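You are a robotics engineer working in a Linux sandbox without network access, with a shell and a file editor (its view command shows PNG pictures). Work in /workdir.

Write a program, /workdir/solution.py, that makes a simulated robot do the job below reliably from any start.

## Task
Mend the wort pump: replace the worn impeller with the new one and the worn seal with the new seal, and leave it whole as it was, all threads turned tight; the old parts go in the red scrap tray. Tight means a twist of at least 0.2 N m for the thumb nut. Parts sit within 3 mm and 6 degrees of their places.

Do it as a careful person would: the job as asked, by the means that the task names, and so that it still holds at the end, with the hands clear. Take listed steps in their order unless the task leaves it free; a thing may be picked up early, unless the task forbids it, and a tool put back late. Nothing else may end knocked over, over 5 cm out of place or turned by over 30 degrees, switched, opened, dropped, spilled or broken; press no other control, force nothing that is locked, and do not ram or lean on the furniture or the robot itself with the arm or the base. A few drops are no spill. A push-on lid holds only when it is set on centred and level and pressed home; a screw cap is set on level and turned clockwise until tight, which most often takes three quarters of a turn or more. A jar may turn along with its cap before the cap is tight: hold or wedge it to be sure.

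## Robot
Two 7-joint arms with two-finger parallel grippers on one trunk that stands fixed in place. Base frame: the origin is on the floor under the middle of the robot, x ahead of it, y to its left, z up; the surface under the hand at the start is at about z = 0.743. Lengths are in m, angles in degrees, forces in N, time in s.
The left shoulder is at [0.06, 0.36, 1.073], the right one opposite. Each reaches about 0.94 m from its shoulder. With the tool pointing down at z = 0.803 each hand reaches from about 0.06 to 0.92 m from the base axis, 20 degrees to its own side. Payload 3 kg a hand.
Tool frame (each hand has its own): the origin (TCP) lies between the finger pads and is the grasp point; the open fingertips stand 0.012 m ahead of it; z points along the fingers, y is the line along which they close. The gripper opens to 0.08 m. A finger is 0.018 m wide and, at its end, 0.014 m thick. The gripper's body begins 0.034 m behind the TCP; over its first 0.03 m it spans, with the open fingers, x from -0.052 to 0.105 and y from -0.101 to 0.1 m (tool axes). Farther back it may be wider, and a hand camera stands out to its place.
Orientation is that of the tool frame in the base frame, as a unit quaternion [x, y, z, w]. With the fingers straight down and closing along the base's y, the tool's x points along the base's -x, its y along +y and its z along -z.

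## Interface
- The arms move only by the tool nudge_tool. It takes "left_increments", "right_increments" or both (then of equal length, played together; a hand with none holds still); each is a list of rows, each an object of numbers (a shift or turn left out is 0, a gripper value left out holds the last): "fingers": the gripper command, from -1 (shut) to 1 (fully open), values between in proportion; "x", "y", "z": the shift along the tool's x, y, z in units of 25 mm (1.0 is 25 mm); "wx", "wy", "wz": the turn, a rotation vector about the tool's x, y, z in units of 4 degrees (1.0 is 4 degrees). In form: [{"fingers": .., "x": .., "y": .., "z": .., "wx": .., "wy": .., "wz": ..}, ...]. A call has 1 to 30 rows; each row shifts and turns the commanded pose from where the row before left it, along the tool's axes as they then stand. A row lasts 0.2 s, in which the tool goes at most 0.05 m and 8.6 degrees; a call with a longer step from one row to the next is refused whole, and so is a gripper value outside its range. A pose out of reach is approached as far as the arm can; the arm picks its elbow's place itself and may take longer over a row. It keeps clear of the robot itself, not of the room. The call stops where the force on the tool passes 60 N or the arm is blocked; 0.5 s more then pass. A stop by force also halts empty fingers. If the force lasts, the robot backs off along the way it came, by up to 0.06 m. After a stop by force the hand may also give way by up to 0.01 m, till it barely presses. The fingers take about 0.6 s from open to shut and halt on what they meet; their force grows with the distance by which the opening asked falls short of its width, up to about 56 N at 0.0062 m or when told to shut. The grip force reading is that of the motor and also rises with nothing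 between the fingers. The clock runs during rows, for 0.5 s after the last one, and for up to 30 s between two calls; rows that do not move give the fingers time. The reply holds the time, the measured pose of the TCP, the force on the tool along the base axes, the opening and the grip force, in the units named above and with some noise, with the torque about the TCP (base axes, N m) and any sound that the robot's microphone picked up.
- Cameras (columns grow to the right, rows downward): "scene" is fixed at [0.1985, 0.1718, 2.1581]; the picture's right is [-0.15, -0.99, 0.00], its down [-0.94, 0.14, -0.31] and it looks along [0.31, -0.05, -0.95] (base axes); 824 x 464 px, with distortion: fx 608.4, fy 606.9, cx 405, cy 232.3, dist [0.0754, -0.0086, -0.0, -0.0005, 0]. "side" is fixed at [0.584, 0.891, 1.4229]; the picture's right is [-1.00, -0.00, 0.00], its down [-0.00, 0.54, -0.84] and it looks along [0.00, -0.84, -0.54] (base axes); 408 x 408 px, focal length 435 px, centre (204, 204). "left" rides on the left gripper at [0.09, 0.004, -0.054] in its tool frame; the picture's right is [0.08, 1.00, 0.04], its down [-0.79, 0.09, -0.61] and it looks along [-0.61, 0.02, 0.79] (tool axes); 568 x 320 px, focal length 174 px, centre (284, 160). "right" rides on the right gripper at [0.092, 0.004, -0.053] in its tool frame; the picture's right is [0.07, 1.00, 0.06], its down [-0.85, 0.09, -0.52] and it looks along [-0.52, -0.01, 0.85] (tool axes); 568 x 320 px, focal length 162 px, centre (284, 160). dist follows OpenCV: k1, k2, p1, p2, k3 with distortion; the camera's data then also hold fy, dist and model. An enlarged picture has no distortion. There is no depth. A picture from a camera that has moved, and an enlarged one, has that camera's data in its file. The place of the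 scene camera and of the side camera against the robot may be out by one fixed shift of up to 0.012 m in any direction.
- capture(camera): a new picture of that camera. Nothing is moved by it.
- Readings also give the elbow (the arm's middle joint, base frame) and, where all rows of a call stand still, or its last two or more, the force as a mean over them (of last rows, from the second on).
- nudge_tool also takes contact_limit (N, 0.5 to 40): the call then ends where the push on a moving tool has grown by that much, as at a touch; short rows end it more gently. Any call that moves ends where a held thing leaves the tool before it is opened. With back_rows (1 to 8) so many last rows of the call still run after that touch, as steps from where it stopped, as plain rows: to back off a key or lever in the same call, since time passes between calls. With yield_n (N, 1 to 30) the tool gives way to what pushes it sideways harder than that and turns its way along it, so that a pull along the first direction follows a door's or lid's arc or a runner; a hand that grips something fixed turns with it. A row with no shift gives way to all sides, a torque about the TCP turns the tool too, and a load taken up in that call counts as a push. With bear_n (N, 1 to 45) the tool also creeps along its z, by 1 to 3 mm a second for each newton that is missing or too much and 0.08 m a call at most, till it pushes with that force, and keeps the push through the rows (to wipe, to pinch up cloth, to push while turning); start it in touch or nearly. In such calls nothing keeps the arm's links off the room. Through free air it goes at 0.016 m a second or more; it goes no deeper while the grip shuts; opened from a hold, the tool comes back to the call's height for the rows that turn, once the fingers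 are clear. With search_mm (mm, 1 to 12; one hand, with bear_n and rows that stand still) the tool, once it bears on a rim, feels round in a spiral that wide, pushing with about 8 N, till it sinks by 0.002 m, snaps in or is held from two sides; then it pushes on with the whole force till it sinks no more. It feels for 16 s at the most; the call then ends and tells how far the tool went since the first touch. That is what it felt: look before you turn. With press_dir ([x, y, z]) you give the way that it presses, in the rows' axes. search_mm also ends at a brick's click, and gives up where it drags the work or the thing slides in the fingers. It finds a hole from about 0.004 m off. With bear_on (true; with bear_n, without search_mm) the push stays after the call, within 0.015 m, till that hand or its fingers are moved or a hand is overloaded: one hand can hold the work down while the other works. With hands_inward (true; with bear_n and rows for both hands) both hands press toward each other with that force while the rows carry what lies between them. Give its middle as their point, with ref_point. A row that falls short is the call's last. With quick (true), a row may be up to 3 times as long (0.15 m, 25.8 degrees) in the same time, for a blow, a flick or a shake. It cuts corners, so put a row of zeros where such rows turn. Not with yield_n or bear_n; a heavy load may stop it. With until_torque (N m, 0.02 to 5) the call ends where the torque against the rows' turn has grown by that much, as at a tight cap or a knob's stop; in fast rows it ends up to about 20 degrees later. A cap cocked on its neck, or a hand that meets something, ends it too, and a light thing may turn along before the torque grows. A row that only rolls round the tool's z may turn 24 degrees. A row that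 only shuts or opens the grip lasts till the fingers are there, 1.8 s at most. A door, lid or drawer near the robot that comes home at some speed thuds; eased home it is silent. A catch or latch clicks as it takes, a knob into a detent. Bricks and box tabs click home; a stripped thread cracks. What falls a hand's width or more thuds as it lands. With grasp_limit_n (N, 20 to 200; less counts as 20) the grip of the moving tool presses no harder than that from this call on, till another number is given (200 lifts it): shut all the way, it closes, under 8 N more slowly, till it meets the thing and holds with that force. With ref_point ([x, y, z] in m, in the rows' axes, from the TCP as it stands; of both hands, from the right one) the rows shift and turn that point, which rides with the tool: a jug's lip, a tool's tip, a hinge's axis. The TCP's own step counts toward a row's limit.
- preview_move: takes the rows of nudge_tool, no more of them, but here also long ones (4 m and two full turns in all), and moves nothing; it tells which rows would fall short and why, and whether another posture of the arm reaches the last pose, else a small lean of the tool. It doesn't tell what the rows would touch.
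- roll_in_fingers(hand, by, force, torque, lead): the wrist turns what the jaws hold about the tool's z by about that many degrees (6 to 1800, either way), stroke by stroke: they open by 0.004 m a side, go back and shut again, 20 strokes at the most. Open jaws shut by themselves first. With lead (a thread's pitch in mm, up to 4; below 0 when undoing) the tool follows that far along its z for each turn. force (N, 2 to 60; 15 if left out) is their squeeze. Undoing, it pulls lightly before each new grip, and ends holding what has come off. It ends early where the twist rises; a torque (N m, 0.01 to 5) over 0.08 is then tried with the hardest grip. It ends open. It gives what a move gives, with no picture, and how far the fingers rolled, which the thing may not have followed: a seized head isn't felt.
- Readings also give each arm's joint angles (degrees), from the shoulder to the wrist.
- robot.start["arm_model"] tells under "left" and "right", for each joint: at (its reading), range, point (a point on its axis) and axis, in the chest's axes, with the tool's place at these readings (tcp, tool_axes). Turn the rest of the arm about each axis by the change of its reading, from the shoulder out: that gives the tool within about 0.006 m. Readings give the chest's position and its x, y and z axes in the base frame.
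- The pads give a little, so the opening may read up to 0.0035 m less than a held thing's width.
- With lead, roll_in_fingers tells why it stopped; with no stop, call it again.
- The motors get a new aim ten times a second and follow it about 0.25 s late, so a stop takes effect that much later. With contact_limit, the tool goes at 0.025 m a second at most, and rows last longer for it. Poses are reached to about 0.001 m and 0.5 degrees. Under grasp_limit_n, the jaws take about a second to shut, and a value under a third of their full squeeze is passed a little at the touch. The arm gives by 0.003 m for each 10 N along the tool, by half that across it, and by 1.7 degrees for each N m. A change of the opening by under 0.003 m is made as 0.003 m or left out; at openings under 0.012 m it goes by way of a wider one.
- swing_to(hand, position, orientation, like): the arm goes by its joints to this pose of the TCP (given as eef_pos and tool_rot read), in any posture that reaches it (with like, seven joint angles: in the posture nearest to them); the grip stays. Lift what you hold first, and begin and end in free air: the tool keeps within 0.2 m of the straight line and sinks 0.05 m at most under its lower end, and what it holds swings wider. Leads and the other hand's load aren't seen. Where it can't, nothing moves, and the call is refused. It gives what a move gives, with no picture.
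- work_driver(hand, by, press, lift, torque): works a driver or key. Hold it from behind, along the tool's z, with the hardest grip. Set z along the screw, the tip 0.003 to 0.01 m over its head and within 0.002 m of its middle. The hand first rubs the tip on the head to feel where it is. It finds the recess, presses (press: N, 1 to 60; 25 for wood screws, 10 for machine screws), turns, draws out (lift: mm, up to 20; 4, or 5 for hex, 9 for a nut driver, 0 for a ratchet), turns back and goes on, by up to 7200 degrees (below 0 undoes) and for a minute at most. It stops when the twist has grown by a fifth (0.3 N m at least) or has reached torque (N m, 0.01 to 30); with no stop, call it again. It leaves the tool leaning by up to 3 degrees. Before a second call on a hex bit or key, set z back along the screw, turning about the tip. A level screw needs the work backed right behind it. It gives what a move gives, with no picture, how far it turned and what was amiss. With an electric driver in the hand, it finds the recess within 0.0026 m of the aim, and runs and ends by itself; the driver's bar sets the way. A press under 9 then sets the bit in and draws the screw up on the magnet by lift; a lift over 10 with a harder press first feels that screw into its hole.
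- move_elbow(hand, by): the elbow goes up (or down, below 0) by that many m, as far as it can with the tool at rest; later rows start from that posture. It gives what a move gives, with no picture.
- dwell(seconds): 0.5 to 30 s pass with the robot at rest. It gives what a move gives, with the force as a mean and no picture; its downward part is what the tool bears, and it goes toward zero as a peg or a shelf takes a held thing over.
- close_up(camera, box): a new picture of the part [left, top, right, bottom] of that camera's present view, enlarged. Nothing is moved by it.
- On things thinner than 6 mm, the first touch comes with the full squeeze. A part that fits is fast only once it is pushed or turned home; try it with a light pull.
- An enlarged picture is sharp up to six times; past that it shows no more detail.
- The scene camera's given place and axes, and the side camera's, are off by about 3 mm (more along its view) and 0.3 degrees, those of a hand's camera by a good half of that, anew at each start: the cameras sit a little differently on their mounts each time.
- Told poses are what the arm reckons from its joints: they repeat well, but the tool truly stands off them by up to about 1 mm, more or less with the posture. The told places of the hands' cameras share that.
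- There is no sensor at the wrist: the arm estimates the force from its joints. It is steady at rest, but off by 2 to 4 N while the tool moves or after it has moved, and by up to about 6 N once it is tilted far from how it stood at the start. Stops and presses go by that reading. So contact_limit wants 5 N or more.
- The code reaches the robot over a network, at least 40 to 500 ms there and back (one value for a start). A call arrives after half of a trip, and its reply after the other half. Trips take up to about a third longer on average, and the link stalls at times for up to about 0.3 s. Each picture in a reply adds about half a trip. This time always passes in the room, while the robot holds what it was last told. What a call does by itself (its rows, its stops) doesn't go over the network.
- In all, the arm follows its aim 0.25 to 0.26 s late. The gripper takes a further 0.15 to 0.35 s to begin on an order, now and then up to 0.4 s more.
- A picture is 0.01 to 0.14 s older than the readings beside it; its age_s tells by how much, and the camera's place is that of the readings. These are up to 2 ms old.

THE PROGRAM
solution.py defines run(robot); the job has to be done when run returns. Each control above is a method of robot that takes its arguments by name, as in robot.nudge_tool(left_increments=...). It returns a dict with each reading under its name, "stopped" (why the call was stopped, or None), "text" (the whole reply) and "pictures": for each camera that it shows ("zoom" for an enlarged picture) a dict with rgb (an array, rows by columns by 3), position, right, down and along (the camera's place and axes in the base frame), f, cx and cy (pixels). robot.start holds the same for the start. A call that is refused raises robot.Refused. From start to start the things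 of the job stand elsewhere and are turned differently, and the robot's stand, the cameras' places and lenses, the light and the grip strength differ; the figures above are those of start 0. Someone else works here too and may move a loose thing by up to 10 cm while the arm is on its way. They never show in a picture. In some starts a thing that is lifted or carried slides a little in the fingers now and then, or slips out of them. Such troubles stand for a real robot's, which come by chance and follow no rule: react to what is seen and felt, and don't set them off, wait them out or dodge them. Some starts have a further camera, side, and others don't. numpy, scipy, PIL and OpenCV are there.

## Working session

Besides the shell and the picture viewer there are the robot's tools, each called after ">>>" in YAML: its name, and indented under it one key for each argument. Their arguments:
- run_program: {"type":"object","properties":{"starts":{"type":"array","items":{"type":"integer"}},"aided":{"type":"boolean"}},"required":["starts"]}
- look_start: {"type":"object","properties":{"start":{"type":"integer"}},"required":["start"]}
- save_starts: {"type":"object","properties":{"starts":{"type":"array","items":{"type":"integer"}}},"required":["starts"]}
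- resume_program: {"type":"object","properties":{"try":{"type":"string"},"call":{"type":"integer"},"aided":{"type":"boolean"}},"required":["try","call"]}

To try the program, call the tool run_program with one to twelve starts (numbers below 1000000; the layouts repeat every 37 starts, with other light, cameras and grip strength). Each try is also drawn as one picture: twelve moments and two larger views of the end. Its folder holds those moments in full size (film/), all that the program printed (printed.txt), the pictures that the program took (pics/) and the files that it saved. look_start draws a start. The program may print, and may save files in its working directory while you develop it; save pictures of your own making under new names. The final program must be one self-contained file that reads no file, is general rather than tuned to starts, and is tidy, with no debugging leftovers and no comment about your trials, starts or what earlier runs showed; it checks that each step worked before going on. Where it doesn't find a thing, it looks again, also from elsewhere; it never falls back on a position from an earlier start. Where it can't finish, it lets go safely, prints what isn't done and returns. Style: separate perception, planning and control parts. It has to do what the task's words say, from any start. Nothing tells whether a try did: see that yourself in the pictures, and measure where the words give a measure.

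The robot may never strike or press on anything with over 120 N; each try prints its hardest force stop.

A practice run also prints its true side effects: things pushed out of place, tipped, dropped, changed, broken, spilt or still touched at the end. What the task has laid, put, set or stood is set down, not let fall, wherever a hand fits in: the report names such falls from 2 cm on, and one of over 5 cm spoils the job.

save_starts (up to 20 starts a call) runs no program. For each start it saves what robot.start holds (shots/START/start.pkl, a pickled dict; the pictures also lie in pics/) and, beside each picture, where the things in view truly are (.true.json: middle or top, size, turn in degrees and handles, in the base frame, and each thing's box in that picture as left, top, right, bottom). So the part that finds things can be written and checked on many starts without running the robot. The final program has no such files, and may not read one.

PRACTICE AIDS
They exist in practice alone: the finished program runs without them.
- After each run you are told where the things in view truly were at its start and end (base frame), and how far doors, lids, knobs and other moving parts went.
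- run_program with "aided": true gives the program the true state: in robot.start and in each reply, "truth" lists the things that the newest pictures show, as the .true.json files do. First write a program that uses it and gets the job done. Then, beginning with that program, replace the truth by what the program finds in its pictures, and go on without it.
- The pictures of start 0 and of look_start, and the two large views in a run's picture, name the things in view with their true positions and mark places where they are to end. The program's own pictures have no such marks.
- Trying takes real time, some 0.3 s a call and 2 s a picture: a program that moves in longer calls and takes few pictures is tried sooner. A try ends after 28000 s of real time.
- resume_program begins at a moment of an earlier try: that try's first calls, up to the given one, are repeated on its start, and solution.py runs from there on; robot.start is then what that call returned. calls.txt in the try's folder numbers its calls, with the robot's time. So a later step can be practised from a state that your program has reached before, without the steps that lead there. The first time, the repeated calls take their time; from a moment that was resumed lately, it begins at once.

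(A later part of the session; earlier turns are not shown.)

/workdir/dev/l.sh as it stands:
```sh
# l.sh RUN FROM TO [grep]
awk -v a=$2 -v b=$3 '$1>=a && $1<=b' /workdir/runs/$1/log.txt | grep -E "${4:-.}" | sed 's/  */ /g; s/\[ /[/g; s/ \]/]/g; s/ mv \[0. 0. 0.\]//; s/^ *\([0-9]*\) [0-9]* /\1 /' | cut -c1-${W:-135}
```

```bash
cd /workdir && cat src/6_job.py; cat dev/off.py dev/ed.py
```

```text
TIGHT = 0.3         # the twist that a tight nut must bear, in N m: more than is asked, since the reading is rough
LIGHT, FIRM = 0.009, 0.042      # how far the hand lags behind its aim in a light push and in a firm one
NUT_GRIP = 30       # the squeeze for running a nut down: the pads slip before the thread is strained, in N


class Repair:
    """The steps of the job."""

    def __init__(self, robot):
        self.hands = Handler(robot)
        self.parts = {}

    bench = property(lambda self: self.hands.bench)
    pump = property(lambda self: self.bench.pump)
    fitter = property(lambda self: self.hands.fitter)

    def steps(self):
        nuts = [f'nut {number}' for number in (1, 2, 3)]
        return ([('survey the table', self.survey)]
                + [(f'take {nut} off', self.remove_nut, nut) for nut in nuts]
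                + [('take the cover off', self.remove_cover),
                   ('scrap the worn impeller', self.scrap_impeller), ('scrap the worn seal', self.scrap_seal),
                   ('fit the new impeller', self.fit_impeller), ('fit the new seal', self.fit_seal),
                   ('see that the impeller is still home', self.press_impeller), ('put the cover on', self.fit_cover)]
                + [(f'put {nut} on', self.fit_nut, nut) for nut in nuts]
                + [('tighten the nuts', self.tighten, nuts), ('draw the hands back', self.hands.rest)])

    def survey(self):
        self.hands.calibrate()
        knobs = self.hands.survey()
        bench, pump = self.bench, self.pump
        impeller_seat, seal_seat = Seat(pump.axis(IMPELLER_Z), pump.outlet + 23), Seat(pump.axis(SEAT_Z + SEAL.height), 0.0)
        parts = [(f'nut {index + 1}', NUT, Seat(top, 0.0)) for index, top in enumerate(knobs)]
        parts += [('cover', COVER, Seat(pump.axis(COVER_Z), pump.outlet)),
                  ('worn impeller', IMPELLER, impeller_seat), ('worn seal', SEAL, seal_seat)]
        bench.parts = [Part(name, kind, pump.scale, seat, fitted=True) for name, kind, seat in parts]
        for part in (Part('new impeller', IMPELLER, pump.scale, impeller_seat), Part('new seal', SEAL, pump.scale, seal_seat)):
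            self.hands.search(part)
            bench.adopt(part)
        self.parts = {part.name: part for part in bench.parts}

    # ---- Nuts

    def reach_for_nut(self, nut, undoing):
        """Plan the strokes and bring the open fingers round the knob, ready for the first."""
        strokes = plan_strokes(self.hands.reaches(self.fitter), nut.top, self.bench.posts(nut))
        arm = self.hands.arms[strokes.reach.side]
        grip = Pose(nut.top - nut.grip_depth * UP, strokes.low if undoing else strokes.high, strokes.lean)
        self.hands.go(arm, raised(grip, 0.035), nut.grip_width + 0.008)
        arm.move(raised(grip, 0.02))
        if arm.creep(raised(grip, 0.004)):
            raise Trouble(f'the fingers did not get round {nut.name}')
        return arm, strokes

    @staticmethod
    def surround_nut(arm, nut, yaw):
        """Turn the open fingers back to this yaw and lower them round the knob."""
        if arm.aim.yaw != yaw:
            arm.roll(yaw)
        arm.move(arm.aim._replace(pos=nut.top - nut.grip_depth * UP))

    @staticmethod
    def grip_nut(arm, nut, force):
        if abs(arm.shut(force) - nut.grip_width) > 0.003:
            raise Trouble(f'{nut.name} is not between the fingers')
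        nut.top = arm.centred(nut.top)

    @staticmethod
    def release_nut(arm, nut):
        """Returns the twist that the nut bore: by so much the reading falls as the fingers open."""
        nut.top, twist = arm.centred(nut.top), arm.twist
        arm.open(nut.grip_width + 0.008)
        twist -= arm.twist
        arm.fly([arm.aim._replace(pos=nut.top + 0.003 * UP)])
        return twist

    def remove_nut(self, name):
        nut, entered = self.parts[name], self.pump.axis(NUT_ENTERED_Z)[2]
        if not nut.fitted:
            return
        arm, (_, _, low, high) = self.reach_for_nut(nut, True)
        for _ in range(int(12 * 360 / (high - low))):
            self.surround_nut(arm, nut, low)
            self.grip_nut(arm, nut, FULL_GRIP)
            rise = np.clip(entered - nut.top[2], 0, PITCH * (high - low) / 360)
            arm.roll(high, rise)
            nut.top = nut.top + rise * UP
            if arm.push(-0.004) and arm.push(-0.008):
                break
            self.release_nut(arm, nut)
        else:
            raise Trouble(f'{name} does not come off')
        nut.seat = Seat(at(nut.top, entered), 0.0)
        nut.top, nut.fitted = arm.pos + nut.grip_depth * UP, False
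        arm.hold = Hold(nut, arm.pos, arm.axes)
        arm.move(raised(arm.aim, 0.025))
        self.hands.gauge(arm)
        self.hands.park(arm, [arm.reach])

    def fit_nut(self, name):
        nut = self.parts[name]
        seat = nut.seat.top
        if not nut.fitted:
            reach, lean, _, high = plan_strokes(self.hands.reaches(self.fitter), seat, self.bench.posts(nut))
            arm = self.hands.arms[reach.side]
            self.hands.bring(nut, arm, lean)
            self.hands.go(arm, raised(arm.hold.pose_for(seat, high), 0.06))
            self.hands.gauge(arm)
            _, _, low, high = plan_strokes([reach], seat, self.bench.posts(nut), [arm.hold.lean])
            self.enter(arm, arm.hold.pose_for(seat, high), 0.003, 10)
            arm.follow([raised(arm.hold.pose_for(nut.top, yaw), -0.002 - PITCH * (high - yaw) / 360)
                        for yaw in np.arange(high, low, -8)], until_torque=1.0)
            if arm.push(-0.008):
                raise Trouble(f'{name} did not catch its thread')
            nut.top, nut.axes, nut.fitted = seat - PITCH * (high - arm.aim.yaw) / 360 * UP, np.eye(3), True
            self.release_nut(arm, nut)
        self.wind_down(nut, nut.top[2] - self.pump.axis(NUT_SEATED_Z + 0.0015)[2], NUT_GRIP)

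    def wind_down(self, nut, depth, force):
        """Turn a nut clockwise as far as would sink it by this depth. Returns the twist that it bore at the end."""
        arm, (_, _, low, high) = self.reach_for_nut(nut, False)
        count, twist = int(np.ceil(360 * depth / PITCH / (high - low))), 0.0
        for _ in range(count):
            self.surround_nut(arm, nut, high)
            self.grip_nut(arm, nut, force)
            arm.roll(high - 360 * depth / PITCH / count, -depth / count)
            nut.top = at(nut.top, max(nut.top[2] - depth / count, self.pump.axis(NUT_SEATED_Z)[2]))
            twist = self.release_nut(arm, nut)
        return twist

    def feel_gaps(self, nuts):
        """How far each nut stands above the cover, by touching their tops and the cover's."""
        tops = [part.top for part in [self.parts['cover']] + nuts]
        lean = least_lean(self.fitter.reach, tops)
        inlet, *heights = (self.hands.feel_height(self.fitter, [top], lean) for top in tops)
        for nut, height in zip(nuts, heights):
            nut.top = at(nut.top, height)
        return np.array(heights) - inlet + (COVER_Z - NUT_SEATED_Z) * self.pump.scale

    def tighten(self, names):
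        """Bring the nuts to one height and go round them a little at a time, until each has twice borne the twist.

        A nut that got ahead of the others would tip the cover, and be forced back when they follow.
        """
        nuts = [self.parts[name] for name in names]
        gaps, proofs = self.feel_gaps(nuts), np.zeros(len(nuts))
        depths = gaps - min(gaps.min(), 0.0003)
        for lap in range(2 * TRIES):
            proofs += [self.wind_down(nut, depth, NUT_GRIP + 4 * lap) > TIGHT for nut, depth in zip(nuts, depths)]
            if proofs.min() >= 2:
                break
            depths = np.full(len(nuts), PITCH * (60 + 7 * lap) / 360)
        if proofs.min() < 2 or self.feel_gaps(nuts).max() > 0.0015:
            raise Trouble('the nuts do not get tight on the cover')

    # ---- Cover and impeller

    def enter(self, arm, home, depth, force):
        """Lower the held part toward its home pose, feeling for the way in, until it is less than depth above it."""
        self.hands.go(arm, raised(home, depth + 0.02))
        arm.touch(raised(home, -0.004))
        if arm.pos[2] > home.pos[2] + depth:
            arm.push(0.003)
        if arm.pos[2] > home.pos[2] + depth:
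            arm.feel_for_hole(force, 5)
        if not home.pos[2] - 0.003 < arm.pos[2] < home.pos[2] + depth:
            raise Trouble(f'the {arm.hold.part.name} does not find its way in')

    def press_home(self, home, opening, lag):
        """Press with the fingertips until the hand lags by so much at most. Returns whether it stalls at the home pose."""
        arm = self.fitter
        self.hands.go(arm, raised(home, 0.03), opening)
        arm.touch(home)
        stalled = arm.press(home, lag)
        arm.move(raised(home, 0.03))
        return stalled

    def over_seat(self, part, period):
        """Carry the held part over its seat and see how it sits in the hand. Returns the hand's pose for home."""
        arm, (top, yaw) = self.fitter, part.seat
        poses = [arm.hold.pose_for(top, turned) for turned in arm.reach.yaws(top, period, yaw - arm.hold.turn)]
        home = best_pose(arm.reach, poses, self.bench.posts(part), opening_for(part))
        if not home:
            raise Trouble(f'the {part.name} sits badly in the hand')
        self.hands.go(arm, raised(home, 0.07))
        self.hands.gauge(arm)
        return arm.hold.pose_for(top, home.yaw + wrap(yaw - arm.hold.turn - home.yaw, period))

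    def cover_grip_cost(self, pose):
        """The camera should face the cover's three lugs, and the wrist must have that turn over the pump too."""
        turn = wrap(pose.yaw - self.parts['cover'].yaw)
        over = [Pose(self.pump.foot, yaw, 0.0) for yaw in self.fitter.reach.yaws(self.pump.foot, 360, self.pump.outlet + turn)]
        return abs(turn) / 60 if over and self.fitter.reach.strain(over[0]) < 0.93 else np.inf

    def draw_off(self, part, height, cost=None):
        """Grip a part of the pump and pull it to this height over its seat. If it was there, the grip tells best where that is."""
        arm = self.hands.seize(part, self.fitter, cost=cost)
        if np.linalg.norm(part.top - part.seat.top) < 0.003:
            part.seat = Seat(part.top, part.yaw)
        if part.kind is IMPELLER:
            self.deepen_grip(arm, part)
        rise = max(part.seat.top[2] + height - part.top[2], 0.01)
        if arm.move(raised(arm.aim, arm.lag + rise), step=0.004) or arm.lag < -0.003:
            raise Trouble(f'the {part.name} does not come off')
        part.fitted = False
        return arm

    @staticmethod
    def deepen_grip(arm, impeller):
        """The fingers reach only the top of a seated impeller: one that sits tight is drawn a little and taken lower down."""
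        start = arm.pos[2]
        if arm.push(-0.02):
            return
        for _ in range(TRIES):
            if arm.pos[2] < start + 0.01:
                arm.push(-0.006)
        arm.ease()
        if impeller.top[2] < impeller.seat.top[2] + 0.03:
            arm.open(impeller.grip_width + 0.008)
            arm.creep(raised(arm.aim, -0.009))
            arm.hold = Hold(impeller, arm.pos, arm.axes)
            arm.shut()

    def expect(self, part):
        if not self.hands.look_on_pump(part):
            part.lost = True
            raise Trouble(f'the {part.name} was not seen on the pump')

    def remove_cover(self):
        if self.parts['cover'].fitted:
            arm = self.draw_off(self.parts['cover'], 0.035, self.cover_grip_cost)
            self.hands.park(arm, [arm.reach])

    def fit_cover(self):
        arm, cover = self.fitter, self.parts['cover']
        self.hands.bring(cover, arm, cost=self.cover_grip_cost)
        self.insert(cover, self.over_seat(cover, 360), 0.005, 20, 0.012)
        self.expect(cover)
        seated = apart(cover.top, cover.seat.top) < 0.003 or self.press_top(cover, LIGHT)
        if not seated or abs(wrap(cover.yaw - cover.seat.yaw)) > 10:
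            raise Trouble('the cover does not sit as it did')

    def scrap_impeller(self):
        worn = self.parts['worn impeller']
        if worn.fitted:
            self.draw_off(worn, 0.08)
            self.parts['new impeller'].seat = worn.seat
        self.hands.scrap(worn)

    def fit_impeller(self):
        impeller = self.parts['new impeller']
        if impeller.fitted:
            arm = self.draw_off(impeller, 0.08)
            self.hands.park(arm, [arm.reach])
        self.hands.bring(impeller, self.fitter)
        self.insert(impeller, self.over_seat(impeller, 60), impeller.height - 0.002, 30, FIRM)
        self.press_impeller()

    def press_impeller(self):
        if not self.press_top(self.parts['new impeller'], FIRM):
            raise Trouble('the new impeller is not home')

    def insert(self, part, home, depth, force, lag):
        """Enter the held part, push it home and let go."""
        arm = self.fitter
        self.enter(arm, home, depth, force)
        if not arm.press(home, lag):
            raise Trouble(f'the {part.name} does not go home')
        self.hands.let_go(arm)
        part.top, part.axes, part.fitted = part.seat.top, about_z(part.yaw), True

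    def press_top(self, part, lag):
        return self.press_home(Pose(part.seat.top + FINGERTIP * UP, self.fitter.aim.yaw, 0.0), 0.012, lag)

    # ---- Seals

    def over_spigot(self, across, height):
        """The fitter's pose with its fingertips at this height of the pump, either side of the axis in this direction."""
        reach, point = self.fitter.reach, self.pump.axis(height) + FINGERTIP * UP
        return min((Pose(point, yaw, 0.0) for yaw in reach.yaws(point, 180, across + 90)), key=reach.strain)

    def grip_rim(self, seal, way, height):
        """Close the fingers lightly on either side of the spigot. Returns whether the seal is between them.

        They are told to close only a little, since a seal that tips between them would be flung.
        """
        arm, grip, width = self.fitter, self.over_spigot(way, height), 2 * seal.radius
        self.hands.go(arm, raised(grip, 0.04), width + 0.01)
        return not arm.creep(grip) and abs(arm.shut(20, width - 0.004) - width) < 0.003

    def release_rim(self, seal):
        self.hands.let_go(self.fitter, 2 * seal.radius + 0.008)

    def lift_seal(self, seal, way, height, rise, shift):
        """Take a seal by its rim with the fingertips at this height of the pump, lift it, shift it this way and let go."""
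        arm = self.fitter
        if self.grip_rim(seal, way, height):
            up = raised(arm.aim, rise)
            arm.follow(line(arm.aim, up, 0.005, 8) + [shifted(up, share * shift * heading(way)) for share in (0, 0.5, 1)])
        self.release_rim(seal)

    def shove_seal(self, seal):
        """Push a seal that hangs on the spigot farther off centre, until there is room for a finger inside its high side.

        If it catches, the finger lifts it a little.
        """
        arm, way, off_centre = self.fitter, bearing(seal.top - self.pump.foot), apart(seal.top, self.pump.foot)
        pose = self.over_spigot(way + 90, SPIGOT_Z + 0.002)
        start, end = (shifted(pose, (offset - seal.radius - 0.009) * heading(way))
                      for offset in (off_centre - 0.003, max(0.0195 * seal.scale, off_centre + 0.003)))
        self.hands.go(arm, raised(start, 0.03), 0.0)
        if not arm.creep(start):
            if arm.creep(end, 0.003):
                arm.move(shifted(arm.aim, 0.001 * heading(way) + 0.003 * UP), step=0.001)
                arm.creep(raised(end, 0.003), 0.003)
            arm.move(shifted(arm.aim, -0.002 * heading(way)))

    def pick_seal_off(self, seal):
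        """Take a seal off the pump by its wall. One that is round the spigot is first lifted on top of it, off centre."""
        arm = self.fitter
        for _ in range(2 * TRIES):
            grip = plan_perched_grip(arm.reach, seal, self.bench)
            if grip:
                pose, opening = grip
                self.hands.go(arm, raised(pose, HOVER), opening)
                if self.hands.grasp(arm, seal, pose):
                    seal.fitted = False
                    if not arm.creep(raised(arm.aim, 0.04)):
                        return
                    seal.fitted = True
                    self.hands.let_go(arm)
            elif 0.005 < apart(seal.top, self.pump.foot):
                self.shove_seal(seal)
            else:
                self.lift_seal(seal, self.pump.outlet + BETWEEN_STUDS[0], SEAT_Z - 0.002, 0.0135 * seal.scale, 0.008)
            self.expect(seal)
        raise Trouble(f'the {seal.name} does not come off')

    def scrap_seal(self):
        worn = self.parts['worn seal']
        if worn.fitted:
            if not worn.felt:
                self.expect(worn)
            self.pick_seal_off(worn)
        self.hands.scrap(worn)

    def fit_seal(self):
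        """Lay the seal on the pump, then coax it over the spigot according to how it is seen to lie.

        One that stays a little cocked, or does not follow a light push, may just be a tight fit.
        One that has gone out of sight when pressed may have slipped past its seat, and is lifted and pressed again.
        """
        seal, cocked, pressed, lifted = self.parts['new seal'], 5, 0, False
        if not seal.fitted:
            self.hands.bring(seal, self.fitter)
            self.lay_seal(seal)
        for _ in range(2 * TRIES):
            self.expect(seal)
            sunk = self.pump.axis(SPIGOT_Z)[2] - seal.foot[2]
            dip = seal.radius * np.sin(np.radians(seal.tilt))
            slope = bearing(seal.top - self.pump.foot + seal.radius * seal.axes[:, 2])
            low = self.pump.between_studs(slope)
            if plan_perched_grip(self.fitter.reach, seal, self.bench):
                self.pick_seal_off(seal)
                self.lay_seal(seal)
            elif seal.tilt > cocked and sunk + dip > 0.0035:
                self.level_seal(seal, slope, sunk, dip)
                cocked = seal.tilt + 2 if seal.tilt < 8 else 5
            elif not self.press_seal(seal, low, FIRM if pressed + (sunk - dip > 0.001) > 1 else LIGHT):
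                self.centre_seal(seal, low)
                pressed += 1
            else:
                seal.top, seal.axes = seal.seat.top, np.eye(3)
                if not (self.hands.look_on_pump(seal) or lifted):
                    self.lift_seal(seal, low, FLANGE_Z + 0.001, 0.008, 0.0)
                    lifted = True
                elif seal.tilt < 4:
                    return
        raise Trouble('the new seal does not go home')

    def lay_seal(self, seal):
        """Lower the seal round the impeller as far as the finger inside it can go, and let it slide down."""
        arm, impeller = self.fitter, self.parts['new impeller']
        top = impeller.top + (FINGERTIP + 0.0008 + seal.grip_depth) * UP
        poses = [arm.hold.pose_for(top, yaw) for yaw in arm.reach.yaws(top, 10)]
        pose = best_pose(arm.reach, poses, self.pump_studs(), 0.012)
        if not pose:
            raise Trouble('the new seal sits badly in the hand')
        self.hands.go(arm, raised(pose, 0.025))
        self.hands.gauge(arm)
        pose = arm.hold.pose_for(top, pose.yaw)
        arm.move(raised(pose, 0.012))
        arm.creep(pose._replace(pos=at(pose.pos, impeller.top[2] + FINGERTIP + 0.0008)))
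        self.hands.let_go(arm, 0.012)
        seal.top, seal.fitted = self.pump.axis(SPIGOT_Z), True

    def level_seal(self, seal, way, sunk, dip):
        """Take a cocked seal by its rim, across its slope, and set its low side on the spigot, so that it swings level."""
        arm = self.fitter
        if self.grip_rim(seal, self.pump.between_studs(way + 90), SPIGOT_Z - 0.004):
            start, aside = arm.aim, -0.0045 * heading(way)
            for share, rise in ((0, dip + 0.001), (1, dip + 0.001), (0.8, -0.002), (0.4, 0.0)):
                arm.move(shifted(start, share * aside + (sunk + rise) * UP), step=0.002)
            arm.stir(0.003, 0.0025)
        self.release_rim(seal)

    def centre_seal(self, seal, way):
        """Take a seal that lies on top of the spigot by its rim and rub it round until it slips down."""
        if self.grip_rim(seal, way, SPIGOT_Z - 0.004):
            self.fitter.stir(0.003, 0.0025)
        self.release_rim(seal)

    def press_seal(self, seal, way, lag):
        """Press on the seal's wall in two directions. Returns whether it is home in both."""
        return all(self.press_home(self.over_spigot(across, SEAT_Z + SEAL.height), 2 * seal.radius - seal.grip_width, lag)
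                   for across in (way, self.pump.between_studs(way + 90)))

    def pump_studs(self):
        return np.column_stack([self.pump.studs(STUD_Z), np.full(3, 0.003)])


def run(robot):
    repair = Repair(robot)
    hands, steps, setbacks = repair.hands, repair.steps(), []
    while steps and len(setbacks) < TRIES and not any(isinstance(setback, Missing) for setback in setbacks):
        setback = (setbacks and attempt(hands.recover)) or attempt(*steps[0][1:])
        steps, setbacks = (steps, setbacks + [setback]) if setback else (steps[1:], [])
    if not steps:
        print('The pump is mended.')
        return
    for action in (hands.free_hands, hands.lower_loads, hands.rest) if hands.bench else ():
        attempt(action)
    print('Not done: ' + ', '.join(step[0] for step in steps) + '.')
import glob,pickle,sys,os,time,json
import numpy as np, cv2
np.set_printoptions(suppress=True,precision=4,linewidth=200)
exec(''.join(open(f).read() for f in sorted(glob.glob('/workdir/src/*.py'))))
def load(f):
    d=pickle.load(open(f,'rb')); v=View.__new__(View); v.__dict__.update(d['view']); v.rgb=cv2.imdecode(v.rgb,1).astype(np.float32); d['view']=v; d['file']=f
    return v,d
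def files(tag,runs='*'): return sorted(glob.glob(f'/workdir/runs/{runs}/v[0-9][0-9][0-9]_{tag}.pkl'))
def true_top(t): return np.array([*t['centre'][:2], t['foot_top_z'][1]])
def true_pump(T):
    nuts=np.array([t['centre'] for t in T['thumb nut']]); cv=T['pump cover'][0]
    table=T['new impeller'][0]['foot_top_z'][0]; k=(cv['foot_top_z'][1]-table)/COVER_Z
    if len(nuts)==3: foot=at((nuts-STUD_CIRCLE*k*heading(cv['yaw']+STUD_ANGLES).mean(0)).mean(0),table)
    else: foot=at(cv['centre']-0.006*k*heading(cv['yaw']),table)
    return Pump(foot,k,cv['yaw'])
def run_pump(f): return true_pump(pickle.load(open(sorted(glob.glob(os.path.dirname(f)+'/v*_scene.pkl'))[0],'rb'))['truth'])
def name(f): return f.split('/')[-2].replace('_start','s')+'/'+f.split('/')[-1][1:4]
def sheet(ims,cols,w,labels=None,out='/workdir/view/a.png'):
    o=[]
    for i,im in enumerate(ims):
        im=np.clip(im,0,255).astype(np.uint8)
        if im.ndim==2: im=np.dstack([im]*3)
        im=cv2.resize(im[:,:,::-1],(w,int(im.shape[0]*w/im.shape[1])),interpolation=cv2.INTER_AREA if w<im.shape[1] else cv2.INTER_CUBIC)
        if labels: cv2.putText(im,str(labels[i]),(3,12),0,0.4,(0,255,255),1)
        o.append(im)
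    rows=[]
    for i in range(0,len(o),cols):
        r=o[i:i+cols]; h=max(x.shape[0] for x in r)
        rows.append(np.hstack([np.pad(x,((0,h-x.shape[0]),(0,0),(0,0))) for x in r]+[np.zeros((h,w,3),np.uint8)]*(cols-len(r))))
    cv2.imwrite(out,np.vstack(rows))
def ortho(v,c,half,step):
    g=np.arange(-half,half+step/2,step); P=c+np.stack(np.meshgrid(g,g,[0.],indexing='ij'),-1)[:,:,0]
    u=v.pixels(P).astype(np.float32); return cv2.remap(v.rgb,u[...,0],u[...,1],cv2.INTER_LINEAR)
def dots(im,v,P,col=(0,255,0)):
    for u in v.pixels(np.reshape(P,(-1,3))): 
        if 0<=u[0]<im.shape[1]-.5 and 0<=u[1]<im.shape[0]-.5: cv2.circle(im,(int(round(u[0])),int(round(u[1]))),1,col,-1)
    return im
def crop(v,P,size=400,gamma=0.7):
    u=v.pixels(P); m=(u.min(0)+u.max(0))/2; h=min(np.ptp(u,axis=0).max()*0.62,300); s=size/(2*h)
    im=cv2.warpAffine(255*(v.rgb/255)**gamma,np.array([[s,0,size/2-s*m[0]],[0,s,size/2-s*m[1]]]),(size,size),flags=cv2.INTER_CUBIC)
    for q,ok in zip((u-m)*s+size/2,v.shows(P)): cv2.circle(im,(int(round(q[0])),int(round(q[1]))),1,(0,255,0) if ok else (255,0,0),-1)
    return im
import functools
@functools.lru_cache(None)
def picmap(run):
    cs=[int(l.split()[0]) for l in open(run+'/calls.txt') if 'capture' in l or 'close_up' in l]
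    fs=sorted([f for f in glob.glob(run+'/pics/*.png') if '/000_' not in f.split('pics')[1]],key=lambda f:int(os.path.basename(f).split('_')[0]))
    return dict(zip(cs[::-1],fs[::-1]))
def unplain(x,run):
    if isinstance(x,tuple) and len(x)==2 and isinstance(x[0],str) and x[0].startswith('@'):
        c=globals()[x[0][1:]]
        if c is View:
            v=View.__new__(View); v.__dict__.update(x[1]); n=v.call
            fs=[f'{run}/pics/000_{v.cam}.png'] if n==0 else [picmap(run)[n]]
            v.file=fs[0]; v.rgb=cv2.imread(fs[0])[:,:,::-1].astype(np.float32); return v
        if issubclass(c,tuple):
            return min((NUT,COVER,IMPELLER,SEAL),key=lambda k:abs(k.radius-x[1][0])) if c is Kind else c(*[unplain(v,run) for v in x[1]])
        o=c.__new__(c); o.__dict__.update(unplain(x[1],run))
        if c is Part: o.__dict__.update(zip(Kind._fields,o.scale*np.array(o.kind)))
        return o
    if isinstance(x,dict): return {k:unplain(v,run) for k,v in x.items()}
    if isinstance(x,(list,tuple)): return type(x)(unplain(v,run) for v in x)
    return x
def recs(pat,fn=None,test=None):
    for run in sorted(glob.glob(f'/workdir/runs/{pat}')):
        if not os.path.exists(run+'/rec.pkl'): continue
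        with open(run+'/rec.pkl','rb') as h:
            while True:
                try: r=pickle.load(h)
                except EOFError: break
                r['run']=run; r['name']=next((a[1]['name'] for a in r['args'] if isinstance(a,tuple) and isinstance(a[0],str) and a[0]=='@Part'),None); r['id']=run.split('/')[-1].replace('_start','s')+'/%d'%r['call']
                if (fn is None or r['fn'] in fn) and (test is None or test(r)):
                    try: r['args']=unplain(r['args'],run); r['out']=unplain(r['out'],run)
                    except (KeyError,TypeError): continue
                    yield r
def tname(part): return 'thumb nut' if part.kind == NUT else 'pump cover' if part.kind == COVER else part.name
def tmid(t):
    c=np.array(t.get('centre',t.get('top')))
    return c-0.0063*heading(t['yaw']) if t['name']=='pump cover' and t['tilt']<10 else c
def serr(r,part,s):
    m=s.top-part.height/2*s.axes[:,2]; ts=r['truth'].get(tname(part))
    if not ts: return np.zeros(3)*np.nan,None
    t=min(ts,key=lambda t:np.linalg.norm(tmid(t)-m)); return ((m-tmid(t))*1000).round(1),t
def show(v,part,s,size=300):
    return crop(v,carried(outline_of(part)((v.place-s.top)@s.axes),s.top,s.axes)[:,0],size)
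def state(run,call=None):
    fs=sorted(glob.glob(f'/workdir/runs/{run}/state_*.pkl'),key=lambda f:int(f.split('_')[-1][:-4])); f=fs[-1] if call is None else f'/workdir/runs/{run}/state_{call}.pkl'
    class Un(pickle.Unpickler):
        def persistent_load(self,i): return None if i=='link' else globals()[i[2:]] if i[0]=='g' else np.zeros(eval(i[2:]),np.float32)
    o=Repair.__new__(Repair); o.__dict__.update(Un(open(f,'rb')).load())
    for p in o.parts.values(): p.__dict__.update(zip(Kind._fields,p.scale*np.array(p.kind)))
    return o
def sub(f,a,b):
    f='/workdir/'+f; s=open(f).read(); assert s.count(a)==1,(f,a,s.count(a)); open(f,'w').write(s.replace(a,b))
def between(f,a,b,new):
    f='/workdir/'+f; s=open(f).read(); assert s.count(a)==1,(f,a,s.count(a)); i=s.index(a); j=s.index(b,i+1) if b else len(s); open(f,'w').write(s[:i]+new+s[j:])
H,V,P,L,C,J,K='src/1_head.py','src/2a_view.py','src/2b_parts.py','src/3_plan.py','src/4_control.py','src/5_handling.py','src/6_job.py'
```

```bash
cd /workdir && cat src/4_control.py; grep -n "def find_tray" -A48 src/2b_parts.py | sed -n 1,130p
```

```text
# ======================================================================================================
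# Control
# ======================================================================================================

FULL_GRIP = 200
TOUCH, JAMMED, HARDEST = 7, 46, 52      # the push that counts as a touch, as a jam, and at which pressing ends, in N
STIFFNESS, SWAY = 1500, 0.2     # a pressing hand gives upward (N/m), and by this share of that outward from its shoulder


class Link:
    """Passes calls to the robot and keeps the newest readings."""

    def __init__(self, robot):
        self.robot, self.readings = robot, dict(robot.start)

    def call(self, name, **arguments):
        try:
            reply = getattr(self.robot, name)(**arguments)
        except self.robot.Refused as refusal:
            raise Refusal(f'{name} was refused: {refusal}') from refusal
        self.readings.update(reply)
        return reply


class Arm:
    """Moves one hand. Rows add to the commanded pose, which is not read out, so it is tracked here as the aim."""

    def __init__(self, link, side):
        self.link, self.side = link, side
        chest = np.array(link.readings['chest position'])
        self.reach = Reach(side, chest + link.readings['arm_model'][side]['point'][0])
        self.hold = None
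        self.take_aim()

    def _read(self, name):
        return np.array(self.link.readings[f'{self.side}_{name}'], float)

    pos = property(lambda self: self._read('eef_pos'))
    axes = property(lambda self: Rotation.from_quat(self._read('tool_rot')).as_matrix())
    width = property(lambda self: float(self._read('width')))
    force = property(lambda self: self._read('ft_force'))
    twist = property(lambda self: self._read('torque')[2])
    lag = property(lambda self: self.pos[2] - self.aim.pos[2])

    @property
    def pose(self):
        """The measured pose; the last joint tells which whole turn the yaw is in."""
        axes = self.axes
        roll = self._read('joint angles')[6] * (1 if self.side == 'left' else -1)
        rough = bearing(self.pos - self.reach.shoulder) + roll
        return Pose(self.pos, rough + wrap(bearing(axes[:, 1]) - 90 - rough), lean_of(axes))

    def centred(self, point):
        """The point moved to midway between the fingers, where the middle of a gripped thing must be."""
        closing = heading(self.pose.yaw + 90)
        return point + closing * (closing @ (self.pos - point))

    def take_aim(self):
        """Reckon the next move from where the hand is measured to be."""
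        self.aim, self._aim_axes, self._free_moves = self.pose, self.axes, 0
        if abs(self.aim.lean) < 2:
            self.aim = self.aim._replace(lean=0.0)

    def _trim_aim(self):
        """In free air the hand stands at its aim, give or take friction: average that out over the moves."""
        error = self.pos - self.aim.pos
        self._free_moves = 1 if np.linalg.norm(error) > 0.002 else min(self._free_moves + 1, 8)
        turn = Rotation.from_matrix(self._aim_axes.T @ self.axes).as_rotvec()
        self.aim = shifted(self.aim, error / self._free_moves)
        self._aim_axes = self._aim_axes @ Rotation.from_rotvec(turn / self._free_moves).as_matrix()

    def nudge(self, rows, **options):
        return self._call('nudge_tool', **{f'{self.side}_increments': rows}, **options)

    def _call(self, name, **arguments):
        """Returns why the hand stopped short, or None."""
        reply = self.link.call(name, **arguments)
        stopped = reply['stopped'] or ('out of reach' if 'out of reach' in reply['text'] else None)
        if self.hold:
            part = self.hold.part
            part.top, part.axes = self.hold.placed(self.pos, self.axes)
            if 'left the tool' in (stopped or '') or self.width < 0.4 * part.grip_width:
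                self.hold, part.lost = None, True
                self.take_aim()
                raise Trouble(f'the {part.name} slipped out of the fingers')
        return stopped

    def _rows(self, poses):
        """The rows that lead from the aim through these poses."""
        rows, pos, axes = [], self.aim.pos, self._aim_axes
        for pose in poses:
            shift = axes.T @ (pose.pos - pos) / 0.025
            turn = Rotation.from_matrix(axes.T @ tool_axes(pose)).as_rotvec(degrees=True) / 4
            rows.append(dict(zip(('x', 'y', 'z', 'wx', 'wy', 'wz'), np.round([*shift, *turn], 6).tolist())))
            pos, axes = pose.pos, tool_axes(pose)
        return rows

    def _way(self, corners, step, turn):
        """Poses from corner to corner, as far as they are in reach."""
        return [self.reach.nearest(pose) for start, end in zip([self.aim] + corners, corners) for pose in line(start, end, step, turn)]

    def follow(self, poses, opening=None, **limits):
        """Go through the poses, a row each, with the fingers going to this opening. Returns why it stopped short, or None."""
        for first in range(0, len(poses), 30):
            rows, end = self._rows(poses[first:first + 30]), poses[:first + 30][-1]
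            if opening is not None:
                rows[0]['fingers'] = self._fingers(opening)
            stopped = self.nudge(rows, **limits)
            if stopped and "row's line" in stopped and np.linalg.norm(end.pos - self.aim.pos) > 0.001:
                way = unit(end.pos - self.aim.pos)
                self.aim = shifted(self.aim, way * (way @ (self.pos - self.aim.pos)))
            elif stopped:
                self.take_aim()
            if stopped:
                return stopped
            self.aim, self._aim_axes = end, tool_axes(end)
        return None

    def move(self, pose, step=0.01, turn=8, **options):
        return self.follow(line(self.aim, pose, step, turn), **options)

    def can_fly(self, corners):
        rows = self._rows(self._way(corners, 0.06, 24)[:30])
        return 'fall short' not in self.link.call('preview_move', **{f'{self.side}_increments': rows})['text']

    def fly(self, corners, opening=None):
        """Go through free air from corner to corner; gently with a load."""
        poses = self._way(corners, 0.018 if self.hold else 0.03, 8)
        stopped = self.follow(poses, opening)
        if stopped and np.linalg.norm(self.pos - poses[-1].pos) > 0.005:
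            raise Trouble(f'the {self.side} hand was stopped on its way: {stopped}')
        self._trim_aim()

    def travel(self, up, over, goal, opening=None):
        """Fly up, across and down. The joints take an empty hand a long way, which undoes the twist that rows give the arm."""
        if up.pos[2] > self.aim.pos[2] + 0.001:
            self.fly([up])
        if apart(up.pos, over.pos) > LONG_WAY and not self.hold:
            self._swing(self.reach.nearest(over))
        self.fly([over, goal], opening)

    def _swing(self, pose):
        """Go to the pose by the joints, if the robot finds a way."""
        try:
            stopped = self._call('swing_to', hand=self.side, position=pose.pos.tolist(),
                                 orientation=Rotation.from_matrix(tool_axes(pose)).as_quat().tolist(),
                                 like=[float(angle) for angle in self.reach.posture(pose)])
        except Refusal:
            return
        self.take_aim()
        if stopped:
            raise Trouble(f'the {self.side} hand was stopped on its way: {stopped}')

    def creep(self, pose, step=0.004):
        """Go slowly toward the pose. Returns whether something was met."""
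        return bool(self.move(pose, step, contact_limit=TOUCH))

    def touch(self, pose):
        """Creep at a pace fit to meet something hard."""
        return self.creep(pose, 0.0018)

    def roll(self, yaw, rise=0.0, **limits):
        """Turn about the vertical, rising evenly. Returns why the hand stopped short, or None."""
        end = raised(self.aim, rise)._replace(yaw=yaw)
        if self.aim.lean:
            return self.move(end, **limits)
        return self.follow([self.aim] + line(self.aim, end, 0.01, 22.5), **limits)

    def push(self, depth):
        """Aim this far below the present aim (above it if negative). Returns whether the hand goes along."""
        before, self._free_moves = self.pos[2], 0
        self.move(raised(self.aim, -depth), step=0.003)
        return (before - self.pos[2]) / depth > 0.55

    def press(self, home, most):
        """Push down along the line through this pose until the hand stalls, or lags by most. Returns whether it got there.

        What jams on the way is wiggled.
        """
        inward, trim = heading(bearing(self.reach.shoulder - home.pos)), np.zeros(3)
        sunk, near, stalled = 0.0, False, False
        while (near or self.lag < most) and not stalled:
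            left = self.pos[2] - home.pos[2]
            depth = np.clip(min(left, most - self.lag, (JAMMED - self.force[2]) / STIFFNESS), 0.003, 0.009)
            aim = home.pos + trim + SWAY * (self.lag + depth - min(sunk, depth)) * inward
            stopped = self.move(home._replace(pos=at(aim, self.aim.pos[2] - depth)), step=0.003)
            if self.force[2] > JAMMED and self.pos[2] > home.pos[2] + 0.002:
                self.stir(0.0, 0.002)
            miss = self.pos - home.pos
            trim += 0.7 * (self.force / (4 * STIFFNESS) - miss)
            sunk, near = left - miss[2], -0.0025 < miss[2] < 0.002
            stalled = stopped or self.force[2] > HARDEST or (sunk < 0.0007 and miss[2] < 0.002 and self.lag > 0.005)
        self.move(home._replace(pos=at(home.pos + trim, self.pos[2])))
        self._free_moves = 0
        return bool(near)

    def ease(self):
        """Stop pushing or pulling."""
        self.move(self.aim._replace(pos=at(self.aim.pos, self.pos[2])))

    def stir(self, depth, radius):
        """Aim this much lower and circle in a widening spiral, so that what the fingers hold slips onto its seat."""
        middle = raised(self.aim, -depth)
        self.follow([shifted(middle, share * radius * heading(1080 * share)) for share in np.linspace(0.15, 1, 24)] + [middle])

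    def feel_for_hole(self, force, reach_mm):
        """Bear down and feel round in a spiral until the held part sinks."""
        down = -self.axes[2]
        self.nudge([{'x': 0.0}] * 2, bear_n=force, search_mm=reach_mm, press_dir=down.tolist())
        self.take_aim()

    @staticmethod
    def _fingers(opening):
        return float(np.clip(opening / 0.04 - 1, -1, 1))

    def open(self, opening):
        self.hold = None
        self.nudge([{'fingers': self._fingers(opening)}], grasp_limit_n=FULL_GRIP)

    def shut(self, force=FULL_GRIP, opening=0.0):
        """Returns the width of what is held."""
        self.nudge([{'fingers': self._fingers(opening)}], grasp_limit_n=force)
        return self.width


class Camera:
    """Takes pictures with the scene camera, or with the one on an arm's hand."""

    def __init__(self, link, name, arm=None):
        self.link, self.name, self.arm = link, name, arm
        self.error = np.zeros(3)        # true place less told place; of a hand's camera, in tool axes
        self._lessons = 0
        self.first, self._first_frame = self._view(link.robot.start['pictures'][name]), self._frame()

    def _frame(self):
        return (self.arm.pos, self.arm.axes) if self.arm else (np.zeros(3), np.eye(3))

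    def _view(self, picture):
        pos, axes = self._frame()
        return View(picture, axes @ self.error, (pos, axes, self.arm.width) if self.arm else None)

    def learn(self, miss):
        """Take into the mean error that a thing was truly this far from where it was seen."""
        self._lessons += 1
        self.error = self.error + miss @ self._frame()[1] / self._lessons

    def whole(self):
        return self._view(self.link.call('capture', camera=self.name)['pictures'][self.name])

    def close(self, point, radius):
        """An enlarged view of what lies within radius of the point."""
        (pos, axes), (first_pos, first_axes) = self._frame(), self._first_frame
        point = first_pos + first_axes @ axes.T @ (point - pos)
        size = np.array(self.first.rgb.shape[1::-1])
        half = np.minimum(max(radius * self.first.focal[0] / max(self.first.depth(point), 0.01), size[1] / 12), size / 2)
        middle = np.clip(self.first.pixels(point), half, size - half)
        box = np.round([*(middle - half), *(middle + half)]).astype(int).tolist()
        return self._view(self.link.call('close_up', camera=self.name, box=box)['pictures']['zoom'])


303:def find_tray(view, pump, step=0.003):
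304-    """The red tray, or None."""
305-    grid = level_grid(at(WORK_MIDDLE, pump.foot[2]), WORK_REACH, step)
306-    redness, _ = red_columns(view, pump, grid)
307-    level = ndimage.minimum_filter(redness, 12).max()
308-    blobs, count = ndimage.label(ndimage.binary_opening(redness > max(0.55 * level, 0.15), np.ones((3, 3))))
309-    if not count:
310-        return None
311-    red = blobs == np.bincount(blobs[blobs > 0]).argmax()
312-    middle, sides, yaw = cv2.minAreaRect(grid[red][:, :2].astype(np.float32))
313-    if not (0.08 < min(sides) and max(sides) < 0.25 and red.sum() * step ** 2 > 0.8 * sides[0] * sides[1]):
314-        return None
315-    return Tray(at(middle, pump.foot[2] + TRAY_FLOOR), yaw + 90 * (sides[1] > sides[0]), max(sides), min(sides))
316-
317-
318:def find_tray_again(view, pump, tray, step=0.003):
319-    """The tray near its known place, or None. It may be partly hidden."""
320-    grid, patch = level_grid(at(tray.middle, pump.foot[2]), 0.24, step), level_grid(np.zeros(3), 0.15, step)
321-    redness, shown = red_columns(view, pump, grid)
322-    votes, fits = (np.clip((redness - np.median(redness[shown])) / 0.15 - 0.8, -0.5, 1) * shown).astype(np.float32), []
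323-    for yaw in tray.yaw + np.arange(-90, 90, 3):
324-        beyond = (np.abs(patch @ about_z(yaw))[..., :2] - [tray.length / 2, tray.width / 2]).max(axis=-1)
325-        shape = np.where(beyond < 0, 1, -1 * (beyond < 0.02)) / (beyond < 0).sum()
326-        scores = cv2.filter2D(votes, -1, shape, borderType=cv2.BORDER_CONSTANT)
327-        scores -= 0.3 * apart(grid, tray.middle) + 0.001 * abs(yaw - tray.yaw)
328-        fits.append((scores.max(), yaw, grid.reshape(-1, 3)[scores.argmax()]))
329-    score, yaw, middle = max(fits, key=lambda fit: fit[0])
330-    return tray._replace(middle=middle + TRAY_FLOOR * UP, yaw=yaw) if score > 0.35 else None
331-
332-
333-def map_table(views, pump, known):
334-    """Places well inside the table's edges, and posts (x, y, top, radius) for whatever stands on it besides the known.
335-
336-    Space is empty where any camera sees the table's wood through it. The floor may have the same hue, but is darker.
337-    """
338-    step, heights = 0.015, np.arange(0, 0.3, 0.015)
339-    grid = level_grid(at(WORK_MIDDLE, pump.foot[2]), WORK_REACH, step)
340-    space = grid[:, :, None] + heights[:, None] * UP
341-    empty, lit = np.zeros((2, *space.shape[:3]), bool)
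342-    for view in views:
343-        red, yellow, light = tints(view, pump)
344-        wood = (np.abs(red) < 0.11) & (red + yellow > -0.15) & (view.tones[..., 0] > np.log(50))
345-        for seen, mask in ((empty, wood), (lit, wood & (light > -0.45))):
346-            seen |= view.shows(space) & (sample(ndimage.uniform_filter(mask.astype(np.float32), 4), view.pixels(space)) > 0.9)
347-    bare, (patches, _) = ndimage.binary_opening(empty[:, :, 0]), ndimage.label(ndimage.binary_opening(lit[:, :, 0]))
348-    largest = np.argwhere(patches.T == np.bincount(patches[patches > 0]).argmax())
349-    table = cv2.fillConvexPoly(np.zeros(bare.shape, np.uint8), cv2.convexHull(largest.astype(np.int32)), 1)
350-    inside = ndimage.distance_transform_edt(np.pad(table, 1))[1:-1, 1:-1] * step
351-    tops = np.where(empty.any(axis=2), heights[empty.argmax(axis=2)], heights[-1])
352-    tops = np.minimum(tops, 0.07 + 3 * step * ndimage.distance_transform_edt(tops > 0))
353-    standing = ndimage.binary_opening((tops > 0) & (inside > 0.02), np.ones((2, 2)))
354-    hidden = np.zeros(bare.shape, bool)
355-    for *top, radius in known:
356-        shade = np.linspace(top, views[0].at_height(np.array(top), pump.foot[2]), 5)
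357-        hidden |= apart(grid[:, :, None], shade).min(axis=2) < radius + 0.025
358-    standing &= ~hidden
359-    posts = np.column_stack([grid[standing] + tops[standing, None] * UP, np.full(standing.sum(), 0.6 * step)])
360-    return grid[bare & (inside > 0.11)], posts
361-
362-
```

```bash
cd /workdir && ls runs/096_start107/state_* && W=150 sh dev/l.sh 096_start107 285 400 | head -90
```

```text
runs/096_start107/state_0.pkl
runs/096_start107/state_163.pkl
runs/096_start107/state_227.pkl
runs/096_start107/state_246.pkl
runs/096_start107/state_288.pkl
runs/096_start107/state_308.pkl
runs/096_start107/state_36.pkl
runs/096_start107/state_489.pkl
runs/096_start107/state_628.pkl
runs/096_start107/state_813.pkl
runs/096_start107/state_92.pkl
runs/096_start107/state_976.pkl
288 accept True worn impeller [0.631 -0.115 0.757] tilt 77/77 ERR [-1.9 -0.5 -0.2] dy -7.5 mv [10.7 62.2 -92.6] search 0.85
288 ===== scrap the worn impeller
291 accept True worn impeller [0.632 -0.114 0.757] tilt 77/77 ERR [-0.7 1.2 -0.1] dy -8.3 mv [1.2 1.7 0.] confirm 0.85
296 gauge r y147 l0 w45.5 worn impeller [0.633 -0.113 0.757] tilt 77/83 ERR [-0.8 1.4 -1.1] dy -13.3 sup 0.55
296 grasp True r y147 l0 w45.5 worn impeller [0.633 -0.113 0.757] tilt 77/83 ERR [-0.8 1.4 -1.1] dy -13.3 
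299 check_tray True r y147 l-0 w45.5 worn impeller [0.713 -0.188 0.821] tilt 77/84 ERR [-0.4 0.4 -1.] dy -15.5 
301 gauge r y147 l-0 w45.5 worn impeller [0.713 -0.187 0.821] tilt 77/84 ERR [-0.4 0.5 -0.8] dy -15.5 mv [0. 0.1 0.2] sup 0.63
308 accept True worn impeller [0.71 -0.189 0.761] tilt 78/77 ERR [-0.1 0.3 0.2] dy 14.7 mv [8.1 16.9 -18.5] confirm 0.90
308 ===== scrap the worn seal
319 lift_seal worn seal [0.69 0.082 0.876] tilt 0/21 ERR [-6. 7.6 -6.4] 
321 accept True worn seal [0.696 0.074 0.881] tilt 21/21 ERR [-0.3 -0. -0.8] mv [6.3 -8.4 5.4] look_on_pump 0.92
327 gauge l y-36 l0 w4.3 worn seal [0.694 0.078 0.886] tilt 20/20 ERR [-0.8 4.4 2.4] mv [-1.4 4.6 5.2] sup 0.64
327 grasp True l y-36 l0 w4.3 worn seal [0.694 0.078 0.886] tilt 20/20 ERR [-0.8 4.4 2.4] 
330 !SLID worn seal [1.4 -27.7 11.5] [1.1 -28.1 11.1] tilt 20 2
331 gauge l y-6 l19 w4.3 worn seal [0.539 -0.023 0.8] tilt 4/2 ERR [-10.2 4.6 2.4] mv [-6.6 1.6 1.7] sup 0.56
338 accept True worn seal [0.556 -0.029 0.739] tilt 0/0 ERR [-0.2 0.7 -0.2] mv [9.6 -5. 0.] confirm 1.00
344 accept True worn seal [0.557 -0.028 0.739] tilt 0/0 ERR [1.2 2.5 -0.2] mv [1.4 1.8 0.] confirm 0.92
348 gauge r y75 l0 w4.3 worn seal [0.557 -0.027 0.74] tilt 1/0 ERR [0. 1.4 1.] mv [-0.2 0.8 1.2] sup 0.82
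348 grasp True r y75 l0 w4.3 worn seal [0.557 -0.027 0.74] tilt 1/0 ERR [0. 1.4 1.] 
351 gauge r y75 l0 w4.3 worn seal [0.53 -0.189 0.798] tilt 1/0 ERR [0.8 1.7 0.4] mv [0.6 0.4 -0.8] sup 0.87
358 accept True worn seal [0.53 -0.189 0.739] tilt 0/0 ERR [1.2 2.3 -0.2] mv [0.6 0.3 0.] confirm 0.98
360 accept True worn seal [0.53 -0.189 0.739] tilt 0/0 ERR [1.3 2.3 -0.2] mv [0.1 -0.1 0.] confirm 0.97
364 gauge r y60 l0 w4.3 worn seal [0.529 -0.187 0.739] tilt 2/0 ERR [0. 1.7 0.2] mv [-1.2 1.5 0.4] sup 0.63
364 grasp True r y60 l0 w4.3 worn seal [0.529 -0.187 0.739] tilt 2/0 ERR [0. 1.7 0.2] 
367 gauge r y60 l0 w4.3 worn seal [0.501 -0.19 0.8] tilt 1/0 ERR [0.9 1.5 0.1] mv [1. -0.2 -0.1] sup 0.91
374 accept True worn seal [0.5 -0.189 0.739] tilt 0/0 ERR [1.1 1.9 -0.2] mv [0. 0.2 0.] confirm 0.98
376 accept True worn seal [0.5 -0.189 0.739] tilt 0/0 ERR [1. 2.1 -0.2] mv [-0.1 0.2 0.] confirm 0.96
380 gauge r y75 l0 w4.3 worn seal [0.5 -0.189 0.74] tilt 1/0 ERR [-0.3 1.3 1.1] mv [-0.4 0.1 1.3] sup 0.88
380 grasp True r y75 l0 w4.3 worn seal [0.5 -0.189 0.74] tilt 1/0 ERR [-0.3 1.3 1.1] 
383 gauge r y75 l0 w4.3 worn seal [0.59 -0.384 0.797] tilt 1/0 ERR [0.9 0.9 0.9] mv [0.3 0.8 -0.9] sup 0.76
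390 accept True worn seal [0.59 -0.384 0.739] tilt 0/0 ERR [1.7 1.5 -0.2] mv [0.5 -0.3 0.] confirm 0.99
392 accept True worn seal [0.59 -0.385 0.739] tilt 0/0 ERR [1.8 1.3 -0.2] mv [0.1 -0.3 0.] confirm 0.98
396 gauge r y45 l0 w4.3 worn seal [0.589 -0.384 0.74] tilt 1/0 ERR [0.9 1.1 0.7] mv [-1. 0.9 0.9] sup 0.88
396 grasp True r y45 l0 w4.3 worn seal [0.589 -0.384 0.74] tilt 1/0 ERR [0.9 1.1 0.7] 
399 gauge r y45 l0 w4.3 worn seal [0.47 -0.191 0.799] tilt 1/0 ERR [1. 0.9 0.9] mv [0.5 -0.3 -0.7] sup 0.92
```

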